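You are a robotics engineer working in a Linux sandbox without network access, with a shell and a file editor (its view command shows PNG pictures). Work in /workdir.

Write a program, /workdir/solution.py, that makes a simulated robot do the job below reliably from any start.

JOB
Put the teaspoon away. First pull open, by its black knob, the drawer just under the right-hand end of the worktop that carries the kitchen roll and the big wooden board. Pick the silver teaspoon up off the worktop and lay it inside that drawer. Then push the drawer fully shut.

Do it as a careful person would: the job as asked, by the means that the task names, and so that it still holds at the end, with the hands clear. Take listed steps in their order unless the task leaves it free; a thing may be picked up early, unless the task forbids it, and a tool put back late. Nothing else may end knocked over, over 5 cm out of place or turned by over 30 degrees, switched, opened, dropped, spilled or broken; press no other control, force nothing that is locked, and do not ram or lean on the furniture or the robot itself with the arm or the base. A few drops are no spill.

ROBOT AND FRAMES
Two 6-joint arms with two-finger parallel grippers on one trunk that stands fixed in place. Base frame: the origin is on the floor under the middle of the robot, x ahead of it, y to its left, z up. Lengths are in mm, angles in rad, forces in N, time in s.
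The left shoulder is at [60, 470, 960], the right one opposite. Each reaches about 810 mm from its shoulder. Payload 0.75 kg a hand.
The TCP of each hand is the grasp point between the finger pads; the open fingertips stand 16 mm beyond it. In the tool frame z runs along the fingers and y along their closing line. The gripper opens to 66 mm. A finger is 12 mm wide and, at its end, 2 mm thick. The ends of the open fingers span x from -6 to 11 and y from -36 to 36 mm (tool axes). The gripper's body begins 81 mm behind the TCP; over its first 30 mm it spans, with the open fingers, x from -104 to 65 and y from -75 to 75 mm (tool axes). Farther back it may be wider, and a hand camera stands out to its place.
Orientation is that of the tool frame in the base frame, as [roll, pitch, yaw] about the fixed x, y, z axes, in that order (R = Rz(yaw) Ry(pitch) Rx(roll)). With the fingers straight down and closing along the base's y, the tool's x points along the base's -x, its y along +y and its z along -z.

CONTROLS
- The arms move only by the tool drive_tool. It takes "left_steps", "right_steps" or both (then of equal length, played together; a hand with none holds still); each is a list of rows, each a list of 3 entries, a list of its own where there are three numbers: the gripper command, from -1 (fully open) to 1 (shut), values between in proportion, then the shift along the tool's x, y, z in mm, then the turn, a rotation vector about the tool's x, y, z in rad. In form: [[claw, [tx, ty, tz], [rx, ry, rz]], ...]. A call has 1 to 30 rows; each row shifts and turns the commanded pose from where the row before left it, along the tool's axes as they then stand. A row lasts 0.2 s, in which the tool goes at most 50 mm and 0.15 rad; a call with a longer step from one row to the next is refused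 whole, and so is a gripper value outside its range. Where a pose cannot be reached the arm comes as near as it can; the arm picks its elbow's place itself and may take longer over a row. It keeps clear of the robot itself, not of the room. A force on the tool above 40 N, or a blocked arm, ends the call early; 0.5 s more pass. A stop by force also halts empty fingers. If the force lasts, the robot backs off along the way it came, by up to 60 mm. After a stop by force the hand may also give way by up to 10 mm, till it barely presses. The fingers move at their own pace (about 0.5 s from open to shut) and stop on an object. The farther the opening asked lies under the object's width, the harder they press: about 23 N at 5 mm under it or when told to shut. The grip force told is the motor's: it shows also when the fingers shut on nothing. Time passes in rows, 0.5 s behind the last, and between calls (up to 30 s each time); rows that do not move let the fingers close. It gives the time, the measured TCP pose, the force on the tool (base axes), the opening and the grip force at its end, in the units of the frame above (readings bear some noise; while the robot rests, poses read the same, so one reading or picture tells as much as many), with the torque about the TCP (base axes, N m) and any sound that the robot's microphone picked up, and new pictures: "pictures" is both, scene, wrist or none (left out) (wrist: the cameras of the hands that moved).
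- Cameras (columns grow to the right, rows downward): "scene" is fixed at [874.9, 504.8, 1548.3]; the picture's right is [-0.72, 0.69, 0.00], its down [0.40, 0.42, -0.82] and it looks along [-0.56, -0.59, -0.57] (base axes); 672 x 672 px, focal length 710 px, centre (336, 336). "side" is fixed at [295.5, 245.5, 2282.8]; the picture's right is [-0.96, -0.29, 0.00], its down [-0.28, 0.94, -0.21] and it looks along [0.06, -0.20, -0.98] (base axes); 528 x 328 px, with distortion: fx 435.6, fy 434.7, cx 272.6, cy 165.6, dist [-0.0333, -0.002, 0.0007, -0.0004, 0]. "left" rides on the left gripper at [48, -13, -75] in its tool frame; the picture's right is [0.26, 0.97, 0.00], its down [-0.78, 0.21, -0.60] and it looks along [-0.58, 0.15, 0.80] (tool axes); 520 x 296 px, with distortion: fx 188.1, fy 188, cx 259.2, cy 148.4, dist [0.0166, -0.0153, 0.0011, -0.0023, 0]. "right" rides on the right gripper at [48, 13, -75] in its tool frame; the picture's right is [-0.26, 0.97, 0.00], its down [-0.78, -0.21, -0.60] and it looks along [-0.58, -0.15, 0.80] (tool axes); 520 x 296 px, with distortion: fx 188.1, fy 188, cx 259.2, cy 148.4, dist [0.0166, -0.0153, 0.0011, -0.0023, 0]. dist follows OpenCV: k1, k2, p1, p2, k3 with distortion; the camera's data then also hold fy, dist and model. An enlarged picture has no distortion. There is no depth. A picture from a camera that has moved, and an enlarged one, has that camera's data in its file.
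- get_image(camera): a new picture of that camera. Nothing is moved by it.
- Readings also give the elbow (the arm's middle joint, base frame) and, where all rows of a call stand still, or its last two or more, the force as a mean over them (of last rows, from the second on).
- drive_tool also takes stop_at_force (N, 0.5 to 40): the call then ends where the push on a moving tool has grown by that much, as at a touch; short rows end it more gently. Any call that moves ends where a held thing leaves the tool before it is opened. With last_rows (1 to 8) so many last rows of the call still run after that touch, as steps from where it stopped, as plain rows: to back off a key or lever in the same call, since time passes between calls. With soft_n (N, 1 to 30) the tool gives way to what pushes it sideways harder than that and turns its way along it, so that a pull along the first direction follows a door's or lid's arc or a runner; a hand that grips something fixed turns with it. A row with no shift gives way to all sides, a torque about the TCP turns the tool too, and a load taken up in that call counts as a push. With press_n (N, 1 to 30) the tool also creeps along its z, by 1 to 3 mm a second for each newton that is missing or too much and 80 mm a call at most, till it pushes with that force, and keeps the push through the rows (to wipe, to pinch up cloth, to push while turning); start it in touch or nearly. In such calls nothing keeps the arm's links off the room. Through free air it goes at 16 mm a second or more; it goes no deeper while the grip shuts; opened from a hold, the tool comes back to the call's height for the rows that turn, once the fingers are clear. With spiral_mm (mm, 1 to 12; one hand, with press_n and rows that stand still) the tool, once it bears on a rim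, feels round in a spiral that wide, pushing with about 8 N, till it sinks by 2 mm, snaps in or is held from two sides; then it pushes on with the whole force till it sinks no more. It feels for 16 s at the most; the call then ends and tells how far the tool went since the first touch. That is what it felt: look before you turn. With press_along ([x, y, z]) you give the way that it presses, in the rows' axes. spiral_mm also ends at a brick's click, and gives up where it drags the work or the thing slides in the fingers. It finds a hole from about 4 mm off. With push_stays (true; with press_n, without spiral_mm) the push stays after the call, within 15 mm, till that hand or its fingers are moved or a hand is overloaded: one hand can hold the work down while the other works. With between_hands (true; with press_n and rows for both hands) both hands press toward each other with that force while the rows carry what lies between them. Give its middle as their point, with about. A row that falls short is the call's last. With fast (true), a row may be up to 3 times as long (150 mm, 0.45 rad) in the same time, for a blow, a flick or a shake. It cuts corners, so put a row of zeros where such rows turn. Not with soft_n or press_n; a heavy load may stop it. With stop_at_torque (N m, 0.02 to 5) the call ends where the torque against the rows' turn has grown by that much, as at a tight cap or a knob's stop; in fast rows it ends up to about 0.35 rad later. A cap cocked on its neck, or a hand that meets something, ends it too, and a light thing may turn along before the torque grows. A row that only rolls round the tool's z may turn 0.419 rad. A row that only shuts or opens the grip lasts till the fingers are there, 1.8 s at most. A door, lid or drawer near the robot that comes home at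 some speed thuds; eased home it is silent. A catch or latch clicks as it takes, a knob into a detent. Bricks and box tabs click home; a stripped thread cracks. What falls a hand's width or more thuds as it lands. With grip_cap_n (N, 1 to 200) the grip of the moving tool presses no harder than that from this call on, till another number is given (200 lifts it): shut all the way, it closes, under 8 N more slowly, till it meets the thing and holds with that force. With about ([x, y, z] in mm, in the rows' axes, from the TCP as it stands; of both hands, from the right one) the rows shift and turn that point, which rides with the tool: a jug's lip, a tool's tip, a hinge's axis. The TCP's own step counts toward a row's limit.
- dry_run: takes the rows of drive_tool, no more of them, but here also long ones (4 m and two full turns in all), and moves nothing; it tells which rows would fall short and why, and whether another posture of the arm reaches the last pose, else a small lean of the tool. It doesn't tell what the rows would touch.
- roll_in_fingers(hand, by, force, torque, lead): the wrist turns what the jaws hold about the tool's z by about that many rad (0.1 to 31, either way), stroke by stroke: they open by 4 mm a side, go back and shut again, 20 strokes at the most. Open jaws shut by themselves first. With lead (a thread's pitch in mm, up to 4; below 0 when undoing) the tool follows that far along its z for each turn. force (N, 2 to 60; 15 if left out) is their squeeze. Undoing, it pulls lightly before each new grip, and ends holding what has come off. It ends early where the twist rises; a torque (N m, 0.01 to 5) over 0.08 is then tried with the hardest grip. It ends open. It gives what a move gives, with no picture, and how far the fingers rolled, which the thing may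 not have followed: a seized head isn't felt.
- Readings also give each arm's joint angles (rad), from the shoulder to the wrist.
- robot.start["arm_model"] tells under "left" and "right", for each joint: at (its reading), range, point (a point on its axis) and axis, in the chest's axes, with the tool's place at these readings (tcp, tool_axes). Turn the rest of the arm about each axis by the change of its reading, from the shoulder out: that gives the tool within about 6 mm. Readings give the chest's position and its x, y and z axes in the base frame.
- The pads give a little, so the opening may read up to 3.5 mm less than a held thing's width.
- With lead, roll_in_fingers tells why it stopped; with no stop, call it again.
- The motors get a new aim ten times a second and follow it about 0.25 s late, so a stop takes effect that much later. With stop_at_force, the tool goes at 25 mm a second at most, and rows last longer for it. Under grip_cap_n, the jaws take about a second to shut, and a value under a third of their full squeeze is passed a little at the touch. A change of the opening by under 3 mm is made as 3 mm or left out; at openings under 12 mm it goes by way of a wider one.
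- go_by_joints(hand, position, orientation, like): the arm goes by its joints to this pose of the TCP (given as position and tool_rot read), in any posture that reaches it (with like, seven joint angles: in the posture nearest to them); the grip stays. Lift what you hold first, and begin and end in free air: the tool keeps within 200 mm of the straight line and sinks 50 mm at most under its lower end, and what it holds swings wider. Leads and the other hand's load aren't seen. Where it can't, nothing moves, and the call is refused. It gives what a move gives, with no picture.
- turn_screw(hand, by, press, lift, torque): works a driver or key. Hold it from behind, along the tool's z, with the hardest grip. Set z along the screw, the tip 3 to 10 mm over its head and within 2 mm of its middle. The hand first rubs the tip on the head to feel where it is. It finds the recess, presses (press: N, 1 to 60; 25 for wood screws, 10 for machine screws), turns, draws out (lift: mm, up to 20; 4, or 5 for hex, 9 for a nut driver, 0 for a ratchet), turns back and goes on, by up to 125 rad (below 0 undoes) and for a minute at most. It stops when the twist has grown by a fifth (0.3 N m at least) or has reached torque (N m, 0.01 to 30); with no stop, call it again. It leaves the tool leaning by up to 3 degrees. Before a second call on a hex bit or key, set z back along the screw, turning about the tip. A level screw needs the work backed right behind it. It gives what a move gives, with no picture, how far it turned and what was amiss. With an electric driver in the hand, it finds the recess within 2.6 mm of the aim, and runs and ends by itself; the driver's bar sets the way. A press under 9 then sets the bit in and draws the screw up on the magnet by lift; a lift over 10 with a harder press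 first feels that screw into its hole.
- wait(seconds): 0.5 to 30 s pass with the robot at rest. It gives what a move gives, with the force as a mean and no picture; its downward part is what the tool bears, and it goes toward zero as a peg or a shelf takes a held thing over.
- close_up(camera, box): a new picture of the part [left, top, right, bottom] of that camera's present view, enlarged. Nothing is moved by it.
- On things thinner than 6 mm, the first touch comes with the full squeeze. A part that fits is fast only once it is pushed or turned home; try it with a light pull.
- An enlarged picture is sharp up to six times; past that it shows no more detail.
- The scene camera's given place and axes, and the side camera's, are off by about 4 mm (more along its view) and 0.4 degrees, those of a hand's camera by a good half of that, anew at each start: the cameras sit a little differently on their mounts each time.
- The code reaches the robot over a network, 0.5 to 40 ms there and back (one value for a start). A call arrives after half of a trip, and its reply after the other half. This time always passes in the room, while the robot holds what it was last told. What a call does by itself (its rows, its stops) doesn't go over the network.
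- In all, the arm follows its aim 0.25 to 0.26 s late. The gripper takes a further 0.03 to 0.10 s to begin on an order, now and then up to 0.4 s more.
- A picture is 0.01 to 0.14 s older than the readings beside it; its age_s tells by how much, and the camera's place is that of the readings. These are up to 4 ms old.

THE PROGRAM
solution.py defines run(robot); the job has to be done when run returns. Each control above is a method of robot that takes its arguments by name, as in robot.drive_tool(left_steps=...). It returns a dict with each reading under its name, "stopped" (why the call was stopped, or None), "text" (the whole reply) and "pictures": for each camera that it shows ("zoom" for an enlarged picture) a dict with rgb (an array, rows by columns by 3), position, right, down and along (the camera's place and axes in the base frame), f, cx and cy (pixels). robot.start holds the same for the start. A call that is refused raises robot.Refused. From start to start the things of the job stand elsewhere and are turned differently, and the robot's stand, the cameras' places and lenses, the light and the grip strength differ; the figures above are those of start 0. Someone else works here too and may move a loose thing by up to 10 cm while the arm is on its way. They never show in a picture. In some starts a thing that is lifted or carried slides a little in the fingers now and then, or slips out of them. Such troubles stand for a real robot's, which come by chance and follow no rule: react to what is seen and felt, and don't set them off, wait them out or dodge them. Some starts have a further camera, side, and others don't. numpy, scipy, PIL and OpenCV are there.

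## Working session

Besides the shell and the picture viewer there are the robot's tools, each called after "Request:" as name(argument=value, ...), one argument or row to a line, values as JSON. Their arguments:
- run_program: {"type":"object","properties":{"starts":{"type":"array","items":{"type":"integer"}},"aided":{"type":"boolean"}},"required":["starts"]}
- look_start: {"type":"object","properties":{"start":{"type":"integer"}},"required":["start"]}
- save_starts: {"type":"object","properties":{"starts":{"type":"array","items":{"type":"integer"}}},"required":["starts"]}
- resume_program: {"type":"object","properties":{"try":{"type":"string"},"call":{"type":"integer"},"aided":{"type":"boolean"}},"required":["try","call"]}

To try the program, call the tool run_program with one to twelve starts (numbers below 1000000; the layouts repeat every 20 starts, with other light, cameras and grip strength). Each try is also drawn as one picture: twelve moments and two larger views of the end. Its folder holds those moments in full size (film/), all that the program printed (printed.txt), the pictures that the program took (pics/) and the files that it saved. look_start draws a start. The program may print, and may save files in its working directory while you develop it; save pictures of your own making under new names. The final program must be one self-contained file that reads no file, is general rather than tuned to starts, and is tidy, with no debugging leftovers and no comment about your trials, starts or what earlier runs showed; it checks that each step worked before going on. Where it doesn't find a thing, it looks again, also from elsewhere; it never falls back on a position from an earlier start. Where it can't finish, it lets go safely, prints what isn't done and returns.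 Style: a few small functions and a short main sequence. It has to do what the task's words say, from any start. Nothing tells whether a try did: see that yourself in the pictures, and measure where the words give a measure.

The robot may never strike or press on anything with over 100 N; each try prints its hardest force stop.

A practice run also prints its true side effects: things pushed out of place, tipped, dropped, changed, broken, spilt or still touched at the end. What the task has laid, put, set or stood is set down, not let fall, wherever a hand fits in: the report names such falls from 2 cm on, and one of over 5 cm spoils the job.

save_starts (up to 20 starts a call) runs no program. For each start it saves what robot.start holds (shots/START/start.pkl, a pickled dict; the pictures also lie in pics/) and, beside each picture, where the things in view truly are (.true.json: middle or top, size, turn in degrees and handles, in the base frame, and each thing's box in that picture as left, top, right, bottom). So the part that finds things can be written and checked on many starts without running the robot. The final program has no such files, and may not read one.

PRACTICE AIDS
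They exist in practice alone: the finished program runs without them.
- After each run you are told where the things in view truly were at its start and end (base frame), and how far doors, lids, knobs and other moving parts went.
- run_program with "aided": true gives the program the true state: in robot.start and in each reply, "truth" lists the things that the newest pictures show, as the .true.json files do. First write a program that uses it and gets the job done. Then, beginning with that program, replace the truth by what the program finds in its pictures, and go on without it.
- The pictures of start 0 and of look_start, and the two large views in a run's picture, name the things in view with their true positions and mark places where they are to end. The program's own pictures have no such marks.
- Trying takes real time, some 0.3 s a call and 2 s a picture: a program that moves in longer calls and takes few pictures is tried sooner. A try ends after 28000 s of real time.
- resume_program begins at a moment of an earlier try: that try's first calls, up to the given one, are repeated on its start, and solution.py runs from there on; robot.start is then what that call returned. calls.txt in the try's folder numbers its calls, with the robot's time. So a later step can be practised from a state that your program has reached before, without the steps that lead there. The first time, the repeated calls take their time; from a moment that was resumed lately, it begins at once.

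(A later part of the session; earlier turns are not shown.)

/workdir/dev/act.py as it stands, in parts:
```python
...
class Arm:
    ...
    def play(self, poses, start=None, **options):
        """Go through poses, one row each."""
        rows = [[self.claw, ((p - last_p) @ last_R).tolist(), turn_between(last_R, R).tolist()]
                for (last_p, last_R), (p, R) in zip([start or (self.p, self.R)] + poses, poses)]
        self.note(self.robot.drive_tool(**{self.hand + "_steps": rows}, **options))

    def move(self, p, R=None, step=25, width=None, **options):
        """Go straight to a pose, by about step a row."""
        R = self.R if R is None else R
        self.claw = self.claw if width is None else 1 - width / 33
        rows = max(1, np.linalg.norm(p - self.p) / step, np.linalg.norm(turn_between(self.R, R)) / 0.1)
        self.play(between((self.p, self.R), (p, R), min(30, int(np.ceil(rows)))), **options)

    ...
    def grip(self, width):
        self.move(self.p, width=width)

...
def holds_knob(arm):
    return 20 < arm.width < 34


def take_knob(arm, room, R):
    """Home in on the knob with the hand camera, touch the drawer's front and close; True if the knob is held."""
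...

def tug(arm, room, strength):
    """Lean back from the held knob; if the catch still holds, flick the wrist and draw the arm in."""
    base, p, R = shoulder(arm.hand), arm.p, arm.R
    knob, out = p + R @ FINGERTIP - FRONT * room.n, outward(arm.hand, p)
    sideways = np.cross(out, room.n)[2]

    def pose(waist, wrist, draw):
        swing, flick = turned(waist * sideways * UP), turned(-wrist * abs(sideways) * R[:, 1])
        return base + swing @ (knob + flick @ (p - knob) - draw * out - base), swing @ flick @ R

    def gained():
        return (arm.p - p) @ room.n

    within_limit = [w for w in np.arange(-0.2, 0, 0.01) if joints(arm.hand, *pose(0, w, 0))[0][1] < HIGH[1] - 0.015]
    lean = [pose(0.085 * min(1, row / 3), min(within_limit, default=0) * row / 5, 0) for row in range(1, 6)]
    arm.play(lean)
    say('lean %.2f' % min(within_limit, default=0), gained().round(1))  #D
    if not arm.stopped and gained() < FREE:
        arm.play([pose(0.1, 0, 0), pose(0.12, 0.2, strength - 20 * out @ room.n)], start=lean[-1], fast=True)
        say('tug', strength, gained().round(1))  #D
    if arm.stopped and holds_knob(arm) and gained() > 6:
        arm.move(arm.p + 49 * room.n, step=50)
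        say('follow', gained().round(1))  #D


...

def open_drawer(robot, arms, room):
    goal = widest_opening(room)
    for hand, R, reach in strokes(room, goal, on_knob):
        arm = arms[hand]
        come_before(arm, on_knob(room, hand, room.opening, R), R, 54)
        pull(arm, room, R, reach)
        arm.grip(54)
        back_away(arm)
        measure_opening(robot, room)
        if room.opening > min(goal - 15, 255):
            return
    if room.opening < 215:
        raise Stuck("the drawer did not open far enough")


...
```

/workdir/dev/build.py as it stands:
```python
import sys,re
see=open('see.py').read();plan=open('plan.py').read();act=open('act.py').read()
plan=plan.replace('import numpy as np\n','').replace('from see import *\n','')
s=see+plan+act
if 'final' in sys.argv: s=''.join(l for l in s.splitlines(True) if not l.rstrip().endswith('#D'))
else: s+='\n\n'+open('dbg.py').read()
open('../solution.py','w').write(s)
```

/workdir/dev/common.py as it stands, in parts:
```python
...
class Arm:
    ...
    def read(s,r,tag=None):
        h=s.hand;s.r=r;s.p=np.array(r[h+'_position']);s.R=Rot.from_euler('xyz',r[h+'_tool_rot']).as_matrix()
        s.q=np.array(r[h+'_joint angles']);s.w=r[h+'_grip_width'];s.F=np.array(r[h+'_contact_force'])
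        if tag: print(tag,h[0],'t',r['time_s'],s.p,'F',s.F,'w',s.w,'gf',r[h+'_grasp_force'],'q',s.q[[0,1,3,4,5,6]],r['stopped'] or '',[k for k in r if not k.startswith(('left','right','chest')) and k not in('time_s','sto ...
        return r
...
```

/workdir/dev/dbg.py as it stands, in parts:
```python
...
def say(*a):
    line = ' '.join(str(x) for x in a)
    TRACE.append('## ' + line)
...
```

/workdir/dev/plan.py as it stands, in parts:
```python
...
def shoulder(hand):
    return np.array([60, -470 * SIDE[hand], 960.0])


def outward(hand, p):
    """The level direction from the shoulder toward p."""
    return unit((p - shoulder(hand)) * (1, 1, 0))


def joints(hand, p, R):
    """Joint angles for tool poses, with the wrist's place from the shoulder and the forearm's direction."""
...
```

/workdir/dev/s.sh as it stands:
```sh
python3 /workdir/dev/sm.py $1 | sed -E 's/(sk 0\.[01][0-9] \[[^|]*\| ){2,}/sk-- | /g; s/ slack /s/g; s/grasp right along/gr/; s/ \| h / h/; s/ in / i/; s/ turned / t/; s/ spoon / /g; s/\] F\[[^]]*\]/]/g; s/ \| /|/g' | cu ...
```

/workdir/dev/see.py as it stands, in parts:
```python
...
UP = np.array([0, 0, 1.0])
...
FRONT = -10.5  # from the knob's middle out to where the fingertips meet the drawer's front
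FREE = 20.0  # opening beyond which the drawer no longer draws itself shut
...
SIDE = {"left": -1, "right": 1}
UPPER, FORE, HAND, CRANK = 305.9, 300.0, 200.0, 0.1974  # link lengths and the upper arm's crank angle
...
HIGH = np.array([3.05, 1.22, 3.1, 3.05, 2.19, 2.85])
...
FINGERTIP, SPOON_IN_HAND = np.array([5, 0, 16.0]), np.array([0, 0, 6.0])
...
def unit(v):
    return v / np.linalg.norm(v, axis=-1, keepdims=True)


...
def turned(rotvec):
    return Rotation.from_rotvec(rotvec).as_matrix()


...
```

```bash
cd /workdir/dev && cat plan.py; cat sm.py; cat tr.sh; cat v.py
```

```text
import numpy as np
from see import *


# ---------------------------------------------------------------- planning poses

def shoulder(hand):
    return np.array([60, -470 * SIDE[hand], 960.0])


def outward(hand, p):
    """The level direction from the shoulder toward p."""
    return unit((p - shoulder(hand)) * (1, 1, 0))


def joints(hand, p, R):
    """Joint angles for tool poses, with the wrist's place from the shoulder and the forearm's direction."""
    y, z = R[..., 1], R[..., 2]
    wrist = p - HAND * z - shoulder(hand)
    span = np.linalg.norm(wrist, axis=-1)
    waist = np.arctan2(wrist[..., 1], wrist[..., 0])
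    spread = np.arccos(np.clip((UPPER**2 + span**2 - FORE**2) / (2 * UPPER * span), -1, 1))
    upper = np.arccos(wrist[..., 2] / span) - spread
    elbow = np.arccos(np.clip((span**2 - UPPER**2 - FORE**2) / (2 * UPPER * FORE), -1, 1))
    forearm = np.sin(upper + elbow)[..., None] * heading(waist) + np.cos(upper + elbow)[..., None] * UP
    side = np.cross(UP, heading(waist))
    below = np.cross(side, forearm)
    twist = np.arctan2(dot(z, side), dot(z, below))
    hinge = np.cos(twist)[..., None] * side - np.sin(twist)[..., None] * below
    bend = np.arccos(np.clip(dot(z, forearm), -1, 1))
    roll = np.arctan2(dot(y, np.cross(z, hinge)), dot(y, hinge))
    sign = SIDE[hand]
    return np.stack([sign * waist, upper - CRANK, elbow + CRANK, sign * twist, bend, sign * roll], -1), wrist, forearm


def box_points(low, high, counts):
    return np.stack(np.meshgrid(*map(np.linspace, low, high, counts)), -1).reshape(-1, 3)


GRIPPER = np.vstack([box_points((-22, -45, -50), (27, 45, -50), (2, 3, 1)),  # fingers
                     box_points((-25, -75, -100), (28, 75, -72), (2, 5, 2)),  # rail
                     box_points((-104, -23, -160), (-55, 23, -100), (2, 2, 2)),  # motor
                     box_points((64, -22, -88), (64, 22, -66), (1, 2, 2)),  # camera
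                     box_points((-24, -24, -220), (24, 24, -130), (2, 2, 3))])  # wrist


def distance_to(boxes, points):
    """Least distance from a set of points to any of the boxes (negative inside one)."""
    least = np.inf
    for low, high in boxes:
        excess = np.maximum(low - points, points - high)
        least = np.minimum(least, (np.linalg.norm(excess.clip(0), axis=-1) + excess.max(-1).clip(None, 0)).min(-1))
    return least


class Room:
    """The cabinet's frame: u to the right along its front, n out of it, the shut knob at u = n = 0."""

    def __init__(self, knob, n):
        self.n, self.u = n, np.cross(UP, n)
        self.origin, self.axes = knob * (1, 1, 0), np.c_[self.u, n, UP]
        self.opening, self.beaker, self.camera = 0.0, None, None

    def place(self, u, n, z):
        return self.origin + self.axes @ (u, n, z)

    def local(self, points):
        return (points - self.origin) @ self.axes

    def on_stone(self, points):
        u, n, _ = np.moveaxis(self.local(points), -1, 0)
        return (u > -125) & (u < END - 20) & (n > -340) & (n < EDGE)

    def in_gap(self, points, inmost=EDGE):
        """Whether points lie in or over the open part of the drawer."""
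        u, n, _ = np.moveaxis(self.local(points), -1, 0)
        return (abs(u) < 230) & (n > inmost) & (n < self.opening - 32)

    def gap_middle(self):
        return self.place(0, (EDGE + self.opening - 32) / 2, FLOOR)

    def boxes(self, opening):
        boxes = [((-1500, -600, SLAB), (END, EDGE, TOP)),  # worktop
                 ((-1500, -600, 0), (260, -15, SLAB)),  # cabinet
                 ((-1500, -600, TOP), (-140, -60, 952)),  # board
                 ((-140, -600, TOP), (260, -370, 1260)),  # things along the wall
                 ((-245, opening - 32, 710), (245, opening - 10, 860)),  # drawer's front, floor and sides
                 ((-245, 0, 710), (245, opening - 10, FLOOR)),
                 ((-245, 0, 710), (-232, opening, 855)),
                 ((232, 0, 710), (245, opening, 855))]
        if self.beaker is not None:
            boxes.append(((*(self.beaker - 32), TOP), (*(self.beaker + 32), 995)))
        return boxes

    def slack(self, hand, p, R, opening):
        """How far poses are from a collision and from the arm's limits, in mm or the like."""
        q, wrist, forearm = joints(hand, p, R)
        least = np.minimum(400 * np.minimum(q - LOW, HIGH - q).min(-1), 1.5 * (604 - np.linalg.norm(wrist, axis=-1)))
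        gripper = p[..., None, :] + GRIPPER @ np.swapaxes(R, -1, -2)
        bone = (shoulder(hand) + wrist)[..., None, :] - forearm[..., None, :] * np.linspace(30, FORE, 7)[:, None]
        for points, radius in ((gripper, 0), (bone, 25)):
            gap = np.minimum(distance_to(self.boxes(opening), self.local(points)), distance_to([STAND], points))
            least = np.minimum(least, gap - radius)
        return least


def choices(*ranges):
    """Every combination of the given values, one column array for each range."""
    return [axis.reshape(-1, 1) for axis in np.meshgrid(*ranges)]


def folded(hand, waist):
    """The pose with the arm drawn in and the fingers down."""
    ahead = heading(waist * SIDE[hand])
    return shoulder(hand) + 200 * ahead + 150 * UP, frame(np.cross(UP, ahead), -UP)


def plan_parking(room, hand, eye):
    """Where the folded arm least hides the knob's track and the worktop from a camera: (clearance, waist angle)."""
    track = box_points((-30, 0, KNOB_Z), (130, 285, KNOB_Z), (2, 6, 1))
    stone = box_points((-60, -250, TOP), (200, 0, TOP), (3, 3, 1))
    sights, plans = unit(room.origin + np.vstack([track, stone]) @ room.axes.T - eye), []
    for waist in (-0.8, -1.3, -1.8, -0.3):
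        p, R = folded(hand, waist)
        _, wrist, forearm = joints(hand, p, R)
        bones = shoulder(hand) + np.linspace([0 * wrist, wrist], wrist - FORE * forearm, 5).reshape(-1, 3)
        points = np.vstack([p + GRIPPER @ R.T, bones])
        gaps = np.linalg.norm(np.cross(points[:, None] - eye, sights), axis=-1).min(0)
        plans.append((gaps.clip(0, 110).mean(), waist))
    return best_of(plans)


def raised(hand, p, R):
    """The pose with the whole arm tipped up about the shoulder until the tool is clear."""
    reach = p - shoulder(hand)
    angle = np.arcsin((CLEAR - shoulder(hand)[2]) / np.linalg.norm(reach)) - np.arcsin(unit(reach)[2])
    turn = turned(max(angle, 0) * unit(np.cross(reach - HAND * R[:, 2], UP)))
    return shoulder(hand) + turn @ reach, turn @ R


def lookout(hand, aim):
    """A pose above the worktop from which the hand camera overlooks the place aim."""
    ahead = outward(hand, aim)
    reach = min(450, (aim - shoulder(hand)) @ ahead - 200)
    return shoulder(hand) + reach * ahead + 250 * UP, frame(np.cross(UP, ahead), unit(0.48 * ahead - UP))


def around_knob(room, knob, R):
    """Where the tool is when the fingertips touch the drawer's front on either side of the knob."""
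    return knob + FRONT * room.n - R @ FINGERTIP


def on_knob(room, hand, opening, R):
    return around_knob(room, room.place(0, opening, KNOB_Z), R)


def on_panel(room, hand, opening, R):
    return around_knob(room, room.place(130 * SIDE[hand], opening, KNOB_Z), R)


def way_in(hand, p, R):
    """A place in front of a pose at the drawer, and one high above that."""
    before = p + R @ (10, 0, -85)
    return before, before + 360 * UP - 40 * outward(hand, before)


def widest_opening(room):
    """How far the drawer can come out before its front nears the robot's own stand."""
    corner = min(room.place(side, -10, 0)[0] for side in (-245, 245))
    return min(285, (corner - STAND[1][0] - 8) / -room.n[0])


def plan_stroke(room, goal, contact, hands):
    """The hand and tool axes that move the drawer farthest toward goal: (hand, axes, opening reached), or None."""
    yaw, pitch = choices(np.radians(range(-51, 52, 3)), np.radians(range(3, 40, 3)))
    z = np.cos(pitch) * (np.sin(yaw) * room.u - np.cos(yaw) * room.n) - np.sin(pitch) * UP
    R = frame(unit(np.cross(room.n, z)), z)
    plans = [(-np.inf, None)]
    for hand in hands:
        bend = joints(hand, contact(room, hand, room.opening, R), R)[0][:, 4]
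        awkward = 50 * np.hypot(yaw + 0.6 * SIDE[hand], pitch - 0.26)[:, 0] + 600 * (0.4 - bend).clip(0)
        slack = np.inf
        for opening in np.linspace(room.opening, goal, 10):
            p = contact(room, hand, opening, R)
            before, above = way_in(hand, p, R)
            way = np.min([room.slack(hand, before + part * (above - before), R, opening) for part in (0, 0.4, 1)], 0)
            slack = np.minimum(slack, room.slack(hand, p, R, opening))
            if opening == room.opening:
                slack = np.minimum(slack, way)
            elif opening == goal or abs(opening - goal) > 55:
                least = np.minimum(slack, way)
                merit = abs(opening - room.opening) + 12 * least.clip(None, 20) - awkward
                at = merit.argmax()
                if least[at] > -5:
                    if merit[at] > best_of(plans)[0]: NOTE['stroke'] = '%s %.0f->%.0f slack %.0f %s' % (hand, room.opening, opening, least[at], np.degrees([yaw[at, 0], pitch[at, 0]]).round())  #D
                    plans.append((merit[at], (hand, R[at], opening)))
    return best_of(plans)[1]


def on_handle(middle, yaw, along, R, back=0):
    """Where the tool is when it takes the handle at this place, or so far back from there."""
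    handle = middle + along * heading(yaw) + UP * np.interp(along, [-50, -10, 10], [2.5, 10, 13])
    return handle - R @ (SPOON_IN_HAND + (0, 0, back))


def way_down(middle):
    """How far back from the spoon the tool begins its straight way to it."""
    return 130 + TOP - middle[2]


def whole_view(R):
    """The step aside from which the fingers do not hide the spoon from the hand camera."""
    return 25 * unit(R[..., 0] * (1, 1, 0))


def plan_grasp(room, middle, yaw, failed):
    """How to take the spoon: (hand, tool axes, place along the spoon, the spoon's direction in the tool), or None.

    Tool axes like those that have failed are avoided.
    """
    along, lean, aside, skew, flip = choices([-25.0, -12, 0, 10], np.radians(range(0, 49, 3)),
                                             np.radians(range(-45, 46, 15)), np.radians(range(-20, 21, 10)), [-1, 1])
    plans = [(-np.inf, None)]
    for hand in SIDE:
        x, y, _ = outward(hand, middle)
        z = np.sin(lean) * heading(np.arctan2(y, x) + aside[:, 0]) - np.cos(lean) * UP
        direction = heading(yaw + skew[:, 0])
        R = frame(flip * unit(np.cross(z, direction)), z)
        p = on_handle(middle, yaw, along, R)
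        way = [p - back * z for back in np.arange(0, way_down(middle), 43)] + [p - 45 * z + whole_view(R)]
        slack = np.min([room.slack(hand, place, R, room.opening) for place in way], 0)
        awkward = (lean + 1.5 * np.abs(R[:, 2, 1:2]) + 0.7 * np.abs(skew) + np.abs(along + 5) / 100)[:, 0]
        awkward += (np.abs(joints(hand, p, R)[0][:, 5]) - 1.8).clip(0) + 3 * (0.55 + R[:, 2] @ SIGHT).clip(0)
        awkward += sum(0.8 * (1 - np.linalg.norm(R - axes, axis=(1, 2))).clip(0) for axes in failed)
        merit = slack.clip(None, 12) + 0.7 * slack.clip(None, 28) - 15 * awkward
        at = merit.argmax()
        if slack[at] > 2:
            if merit[at] > best_of(plans)[0]: NOTE['grasp'] = '%s along %.0f slack %.0f lean,aside,skew,tilt,pitch %s' % (hand, along[at, 0], slack[at], np.degrees([lean[at, 0], aside[at, 0], skew[at, 0], np.arcsin(R[at, 2, 1]), np.arcsin(z[at] @ direction[at])]).round())  #D
            plans.append((merit[at], (hand, R[at], along[at, 0], direction[at] @ R[at])))
    return best_of(plans)[1]


def plan_rest(room, hand, direction, way_round):
    """A pose in the open drawer with the held spoon level and the gripper in the middle of the gap: (merit, pose)."""
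    across, turn, flip = choices(range(-60, 141, 20), way_round + np.radians(range(-15, 16, 5)), [-1, 1])
    level = np.cos(turn) * room.u + np.sin(turn) * room.n
    R = frame(flip * np.cross(UP, level), level) @ frame(np.array([0, 1.0, 0]), direction).T
    p = room.gap_middle() + 10 * UP + across * room.u - R @ SPOON_IN_HAND
    slack = np.min([room.slack(hand, p + rise * UP, R, room.opening) for rise in (0, 50, 100, 150, 220)], 0)
    merit = slack.clip(None, 30) - (np.abs(across - 80) / 20 + 5 * np.abs(np.sin(turn)))[:, 0]
    at = np.where(R[:, 2, 2] < 0, merit, -np.inf).argmax()
    NOTE['rest'] = 'u %.0f turn %.0f slack %.0f' % (across[at, 0], np.degrees(turn[at, 0]), slack[at])  #D
    return merit[at], (p[at], R[at])


def plan_laying(room, hand, start, direction):
    """The lowest clear way from where the spoon was lifted to its rest in the drawer, as a list of poses to pass."""
    plans = []
    for way_round in (0, np.pi):
        rest_merit, end = plan_rest(room, hand, direction, way_round)
        rest_merit -= 2 * np.linalg.norm(turn_between(start[1], end[1]))
        turning = [start] + between(start, end, 2)
        for lift, inward, back, stage in itertools.product((0, 25, 65, 115), (0, 40, 80), (12, 100, 200), (0, 1, 2)):
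            lifted = start[0] + lift * UP - inward * outward(hand, start[0]) - back * start[1][:, 2]
            over = np.r_[end[0][:2], lifted[2]]
            way = [(lifted, start[1]), (over, turning[stage][1]), (over, end[1])]
            p, R = map(np.array, zip(*[pose for a, b in zip([start] + way, way) for pose in between(a, b, 10)]))
            slack = room.slack(hand, p, R, room.opening).min()
            plans.append((rest_merit + min(slack, 22) - (lift + back) / 20 - inward / 40 + stage / 2, way + [end]))
            if best_of(plans) is plans[-1]: NOTE['lay'] = NOTE['rest'] + ' | h %.0f+%.0f in %.0f turned %d slack %.0f rot %.1f' % (lift, back, inward, stage, slack, Rotation.from_matrix(start[1].T @ end[1]).magnitude())  #D
    return best_of(plans)[1]
import sys,glob,re
for d in sorted(glob.glob('/workdir/runs/%s*'%sys.argv[1]),key=lambda d:int(d.split('start')[1])):
    L=open(d+'/trace.txt').read().splitlines();out=[];last=''
    for l in L:
        if not l.startswith('##'):
            last=l
            if 'STOP' in l and 'changed by' not in l: out.append('!'+re.sub(r'.*hand\): ','',l.split('STOP')[1])[:60].replace('the force on the tool passed its limit at','F').split('(')[0].split('|')[0].strip())
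            continue
        l=re.sub(r'\s+',' ',l[3:]).replace('[ ','[').replace('. ',' ').replace('.]',']')
        tail=last.split('|')[-1].split()
        if l.startswith('hand knob'): 
            if out and out[-1].startswith('hk'): out[-1]+=' '+l.split()[2][2:]
            else: out.append('hk '+l.split()[2][2:])
        elif l.startswith('held'): out.append('w'+l.split()[1]+l.split('tool')[1])
        elif l.startswith(('lean','tug','follow','pull','home')): out.append(l+'/'+(tail[0] if tail else ''))
        elif l.startswith('scene knob'): out.append('sk '+' '.join(l.split()[2:5])+'/'+(tail[0] if tail else ''))
        elif l.startswith('hand spoon'): out.append('hs '+l[11:].split('tool')[0])
        elif l.startswith(('down','touch')): out.append(l+' '+re.sub(r'\s+',' ',re.search(r'F\[.*?\] w\S+',last).group(0)+' '+' '.join(tail[2:])))
        else: out.append(l.replace('lean,aside,skew,tilt,pitch ','').replace('stroke ',''))
    print(d.split('/')[-1],' | '.join(out).replace('. ',' '),'\n')
#!/bin/bash
# usage: tr.sh RUN FROMTIME TOTIME
f=$(ls -d /workdir/runs/$1*/ | head -1)trace.txt
awk -v a=${2:-0} -v b=${3:-9999} '/^##/{if(t>=a&&t<=b)print;next}{t=$1;if(t>=a&&t<=b)print}' $f | sed -E 's/stopped in row ([0-9]+) \((left|right) hand\)://; s/\(the readings.*\|/|/; s/ +/ /g; s/\. / /g; s/\.\]/]/g; s/\[ /[/g' | cut -c1-${4:-200}
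import sys
from lib import *
L=pickle.load(open(sorted(glob.glob('/workdir/runs/%s*/log.pkl'%sys.argv[1]),key=len)[0],'rb'))
if len(sys.argv)==2: print([(i,l['cam'],l['at']) for i,l in enumerate(L)])
else:
    ims=[L[int(i)]['pic']['rgb'] for i in sys.argv[2].split(',')]
    w=int(sys.argv[3]) if len(sys.argv)>3 else 520
    ims=[cv2.resize(i,(w,int(w*i.shape[0]/i.shape[1])),interpolation=cv2.INTER_AREA) for i in ims]
    save('a.png',tile(ims,min(len(ims),max(1,1100//w))))
```

```bash
cd /workdir/dev && mkdir -p v4 && cp see.py plan.py act.py v4/ && python3 - <<'E'
s=open('act.py').read()
a=s.index('def tug(arm, room, strength):'); b=s.index('def open_drawer(')
new='''def flick(arm, room, draw):
    """Lean back from the held knob; if the catch still holds, flick the wrist and draw the arm in by so much."""
    base, p, R = shoulder(arm.hand), arm.p, arm.R
    knob, out = p + R @ FINGERTIP - FRONT * room.n, outward(arm.hand, p)
    sideways = np.cross(out, room.n)[2]

    def pose(waist, wrist, inward):
        swing, bend = turned(waist * sideways * UP), turned(-wrist * abs(sideways) * R[:, 1])
        return base + swing @ (knob + bend @ (p - knob) - inward * out - base), swing @ bend @ R

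    within_limit = [w for w in np.arange(-0.2, 0, 0.01) if joints(arm.hand, *pose(0, w, 0))[0][1] < HIGH[1] - 0.015]
    lean = [pose(0.085 * min(1, row / 3), min(within_limit, default=0) * row / 5, 0) for row in range(1, 6)]
    arm.play(lean)
    say('lean %.2f' % min(within_limit, default=0), ((arm.p - p) @ room.n).round(1))  #D
    if not arm.stopped and (arm.p - p) @ room.n < FREE:
        arm.play([pose(0.1, 0, 0), pose(0.12, 0.2, draw - 20 * out @ room.n)], start=lean[-1], fast=True)
        say('tug', draw, ((arm.p - p) @ room.n).round(1))  #D


def heave(arm, room, draw):
    """Lean back from the held knob, then jerk the wrist up and in by so much, with the hand pivoting on the knob."""
    base, p, R = shoulder(arm.hand), arm.p, arm.R
    knob, wrist = p + R @ FINGERTIP - FRONT * room.n, p - HAND * R[:, 2]
    out, lever = outward(arm.hand, wrist), knob - wrist

    def pose(waist, part):
        lifted = base + turned(0.16 * part * np.cross(out, UP)) @ (wrist - base) + (1 - draw * part) * out
        to_track = np.cross(room.n, np.cross(knob - lifted, room.n))
        to_knob = to_track - room.n * np.sqrt(max(0, lever @ lever - to_track @ to_track))
        swing, tilted = turned(waist * UP * SIDE[arm.hand]), turned(np.cross(unit(lever), unit(to_knob))) @ R
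        return base + swing @ (lifted + HAND * tilted[:, 2] - base), swing @ tilted

    arm.play([pose(waist, 0) for waist in (0.037, 0.073, 0.11, 0.11)] + [pose(0.155, 0.5), pose(0.2, 1)], fast=True)
    say('tug heave', draw, ((arm.p - p) @ room.n).round(1))  #D


def pull(arm, room, R, goal):
    """Take the knob and draw it out to the goal; where the catch holds, take it anew and tug another way."""
    tugs = [(flick, 12), (heave, 6), (flick, 18), (heave, 0), (flick, 24), (heave, 6)]
    if abs(outward(arm.hand, arm.p) @ room.n) > 0.7:
        tugs = [(flick, draw) for draw in (12, 18, 24, 24)]
    for tug, draw in tugs:
        if not take_knob(arm, room, R):
            return
        shut = arm.p - room.opening * room.n
        if room.opening < FREE:
            tug(arm, room, draw)
            if arm.stopped and holds_knob(arm) and (arm.p - shut) @ room.n > room.opening + 6:
                arm.move(arm.p + 49 * room.n, step=50)
                say('follow', ((arm.p - shut) @ room.n).round(1))  #D
        if holds_knob(arm) and (arm.p - shut) @ room.n > FREE:
            for _ in range(3):
                arm.move(arm.p + (goal - (arm.p - shut) @ room.n) * room.n, R, step=12, soft_n=8)
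                room.opening = (arm.p - shut) @ room.n
                say('pull', room.opening.round(1))  #D
                if not (arm.stopped and holds_knob(arm)):
                    break
            return
        arm.grip(54)
        arm.move(shut + (room.opening + 35) * room.n, R, step=12, pictures="wrist")


'''
s=s[:a]+new+s[b:]
open('act.py','w').write(s)
E
python3 build.py; cat lib.py | head -40; cat t34.py
```

```text
import pickle,json,glob,numpy as np,cv2
from PIL import Image
np.set_printoptions(precision=2,suppress=True,linewidth=200)
def load(i):
    s=pickle.load(open(f'/workdir/shots/{i}/start.pkl','rb'))
    th={}
    for f in glob.glob(f'/workdir/shots/{i}/pics/*.true.json'):
        for t in json.load(open(f))['things']: th[t['name']]=t
    return s,th
def frame(th):
    d=th['cutlery drawer'];k=np.array(d['handles'][0]);n=np.array(d['axis']);n=n/np.linalg.norm(n);u=np.array([-n[1],n[0],0])
    return k,n,u
def project(p,P):
    d=np.asarray(P,float)-np.asarray(p['position'])
    z=d@np.asarray(p['along']);x=d@np.asarray(p['right'])/z;y=d@np.asarray(p['down'])/z
    if p.get('dist') is not None:
        k1,k2,p1,p2,k3=p['dist'];r2=x*x+y*y;g=1+k1*r2+k2*r2**2+k3*r2**3
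        x,y=x*g+2*p1*x*y+p2*(r2+2*x*x),y*g+p1*(r2+2*y*y)+2*p2*x*y
    return np.stack([p['cx']+p['f']*x,p['cy']+p.get('fy',p['f'])*y],-1)
def ray(p,uv):
    uv=np.asarray(uv,float)
    K=np.array([[p['f'],0,p['cx']],[0,p.get('fy',p['f']),p['cy']],[0,0,1]])
    xy=cv2.undistortPoints(uv.reshape(-1,1,2),K,np.asarray(p.get('dist',np.zeros(5)),float)).reshape(uv.shape)
    d=xy[...,:1]*np.asarray(p['right'])+xy[...,1:]*np.asarray(p['down'])+np.asarray(p['along'])
    return d/np.linalg.norm(d,axis=-1,keepdims=True)
def tri(ps,uvs):
    A=np.zeros((3,3));b=np.zeros(3)
    for p,uv in zip(ps,uvs):
        d=ray(p,uv);M=np.eye(3)-np.outer(d,d);A+=M;b+=M@np.asarray(p['position'])
    return np.linalg.solve(A,b)
def ortho(p,o,a,b,ra,rb,step=1.):
    A,B=np.meshgrid(np.arange(ra[0],ra[1],step),np.arange(rb[0],rb[1],step))
    uv=project(p,o+A[...,None]*a+B[...,None]*b).astype(np.float32)
    return cv2.remap(p['rgb'],uv[...,0]-.5,uv[...,1]-.5,cv2.INTER_LINEAR)
def save(name,im): Image.fromarray(np.ascontiguousarray(im).astype(np.uint8)).save('/workdir/dev/'+name)
def tile(ims,n):
    h=max(i.shape[0] for i in ims);w=max(i.shape[1] for i in ims)
    ims=[np.pad(i if i.ndim==3 else np.dstack([i]*3),((0,h-i.shape[0]+2),(0,w-i.shape[1]+2),(0,0))) for i in ims]
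    while len(ims)%n: ims.append(ims[0]*0)
    return np.vstack([np.hstack(ims[k:k+n]) for k in range(0,len(ims),n)])
from lib import *
import lib,os,sys
from plan import *
import see,plan
for i in range(20):
    s,th=load(i);k,n,u=lib.frame(th)
    r=Room(k,n);r.opening=widest_opening(r)
    r.beaker=find_beaker(s['pictures']['side'],r)
    sp=th['teaspoon'];m=np.array(sp['centre'],float);m[2]=TOP
    yaw=np.radians(sp['yaw']);failed=[];out=[]
    for k in range(3):
        p=plan_grasp(r,m,yaw,failed)
        if not p: break
        hand,R,along,d=p;failed.append(R)
        P=on_handle(m,yaw,along,R)
        out.append(see.NOTE['grasp'].replace('lean,aside,skew,tilt,pitch','').replace('right along','')+' v%.2f'%(R@SIGHT)[2]+' q%.1f'%joints(hand,P,R)[0][5])
        if k==0:
            plan_laying(r,hand,(P+30*UP,R),d);lay=see.NOTE['lay']
    print(i,*out,out and lay,sep=' | ')
```

```bash
cd /workdir/dev && python3 - <<'E'
s=open('act.py').read()
s=s.replace("turned(waist * UP * SIDE[arm.hand]), turned(np.cross(unit(lever), unit(to_knob))) @ R","turned(waist * unit(np.cross(out, room.n))), turned(np.cross(unit(lever), unit(to_knob))) @ R")
open('act.py','w').write(s)
E
python3 build.py; awk 'length>120 && !/#D$/' act.py
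```

```text
(no output)
```

Request:
run_program(
  starts=[40],
  aided=true,
)

```text
start 40: the program ran to its end; ended at 212 s after 108 calls; force stops 2, the hardest at 52 N; side effects: none; picture: runs/066_start40/film.png
truly, at the start (base frame, mm): cutlery drawer middle [745.0, -272.0, 763.0], slid to 0.0 (shut 0.0, open 410.0); teaspoon middle [598.0, -169.0, 917.0], turned 12.0 degrees; magnetic planner middle [-40.0, -988.0, 1070.0], turned 135.0 degrees
truly, at the end (base frame, mm): cutlery drawer middle [745.0, -272.0, 763.0], slid to 0.0 (shut 0.0, open 410.0); teaspoon middle [676.0, -279.0, 743.0], turned 16.0 degrees; far1 drawer top [796.0, -322.0, 736.0], turned -135.0 degrees; toddler beaker middle [525.0, -355.0, 953.0], turned -135.0 degrees
truly, parts that move: cutlery drawer slides from 0 (shut) to 410 (open) mm: 0 at the start, 0 to 276 on the way, 0 at the end; cereal cupboard door turns from 0 (shut) to 100 (open) degrees: 0 at the start, 0 to 0 on the way, 0 at the end
```

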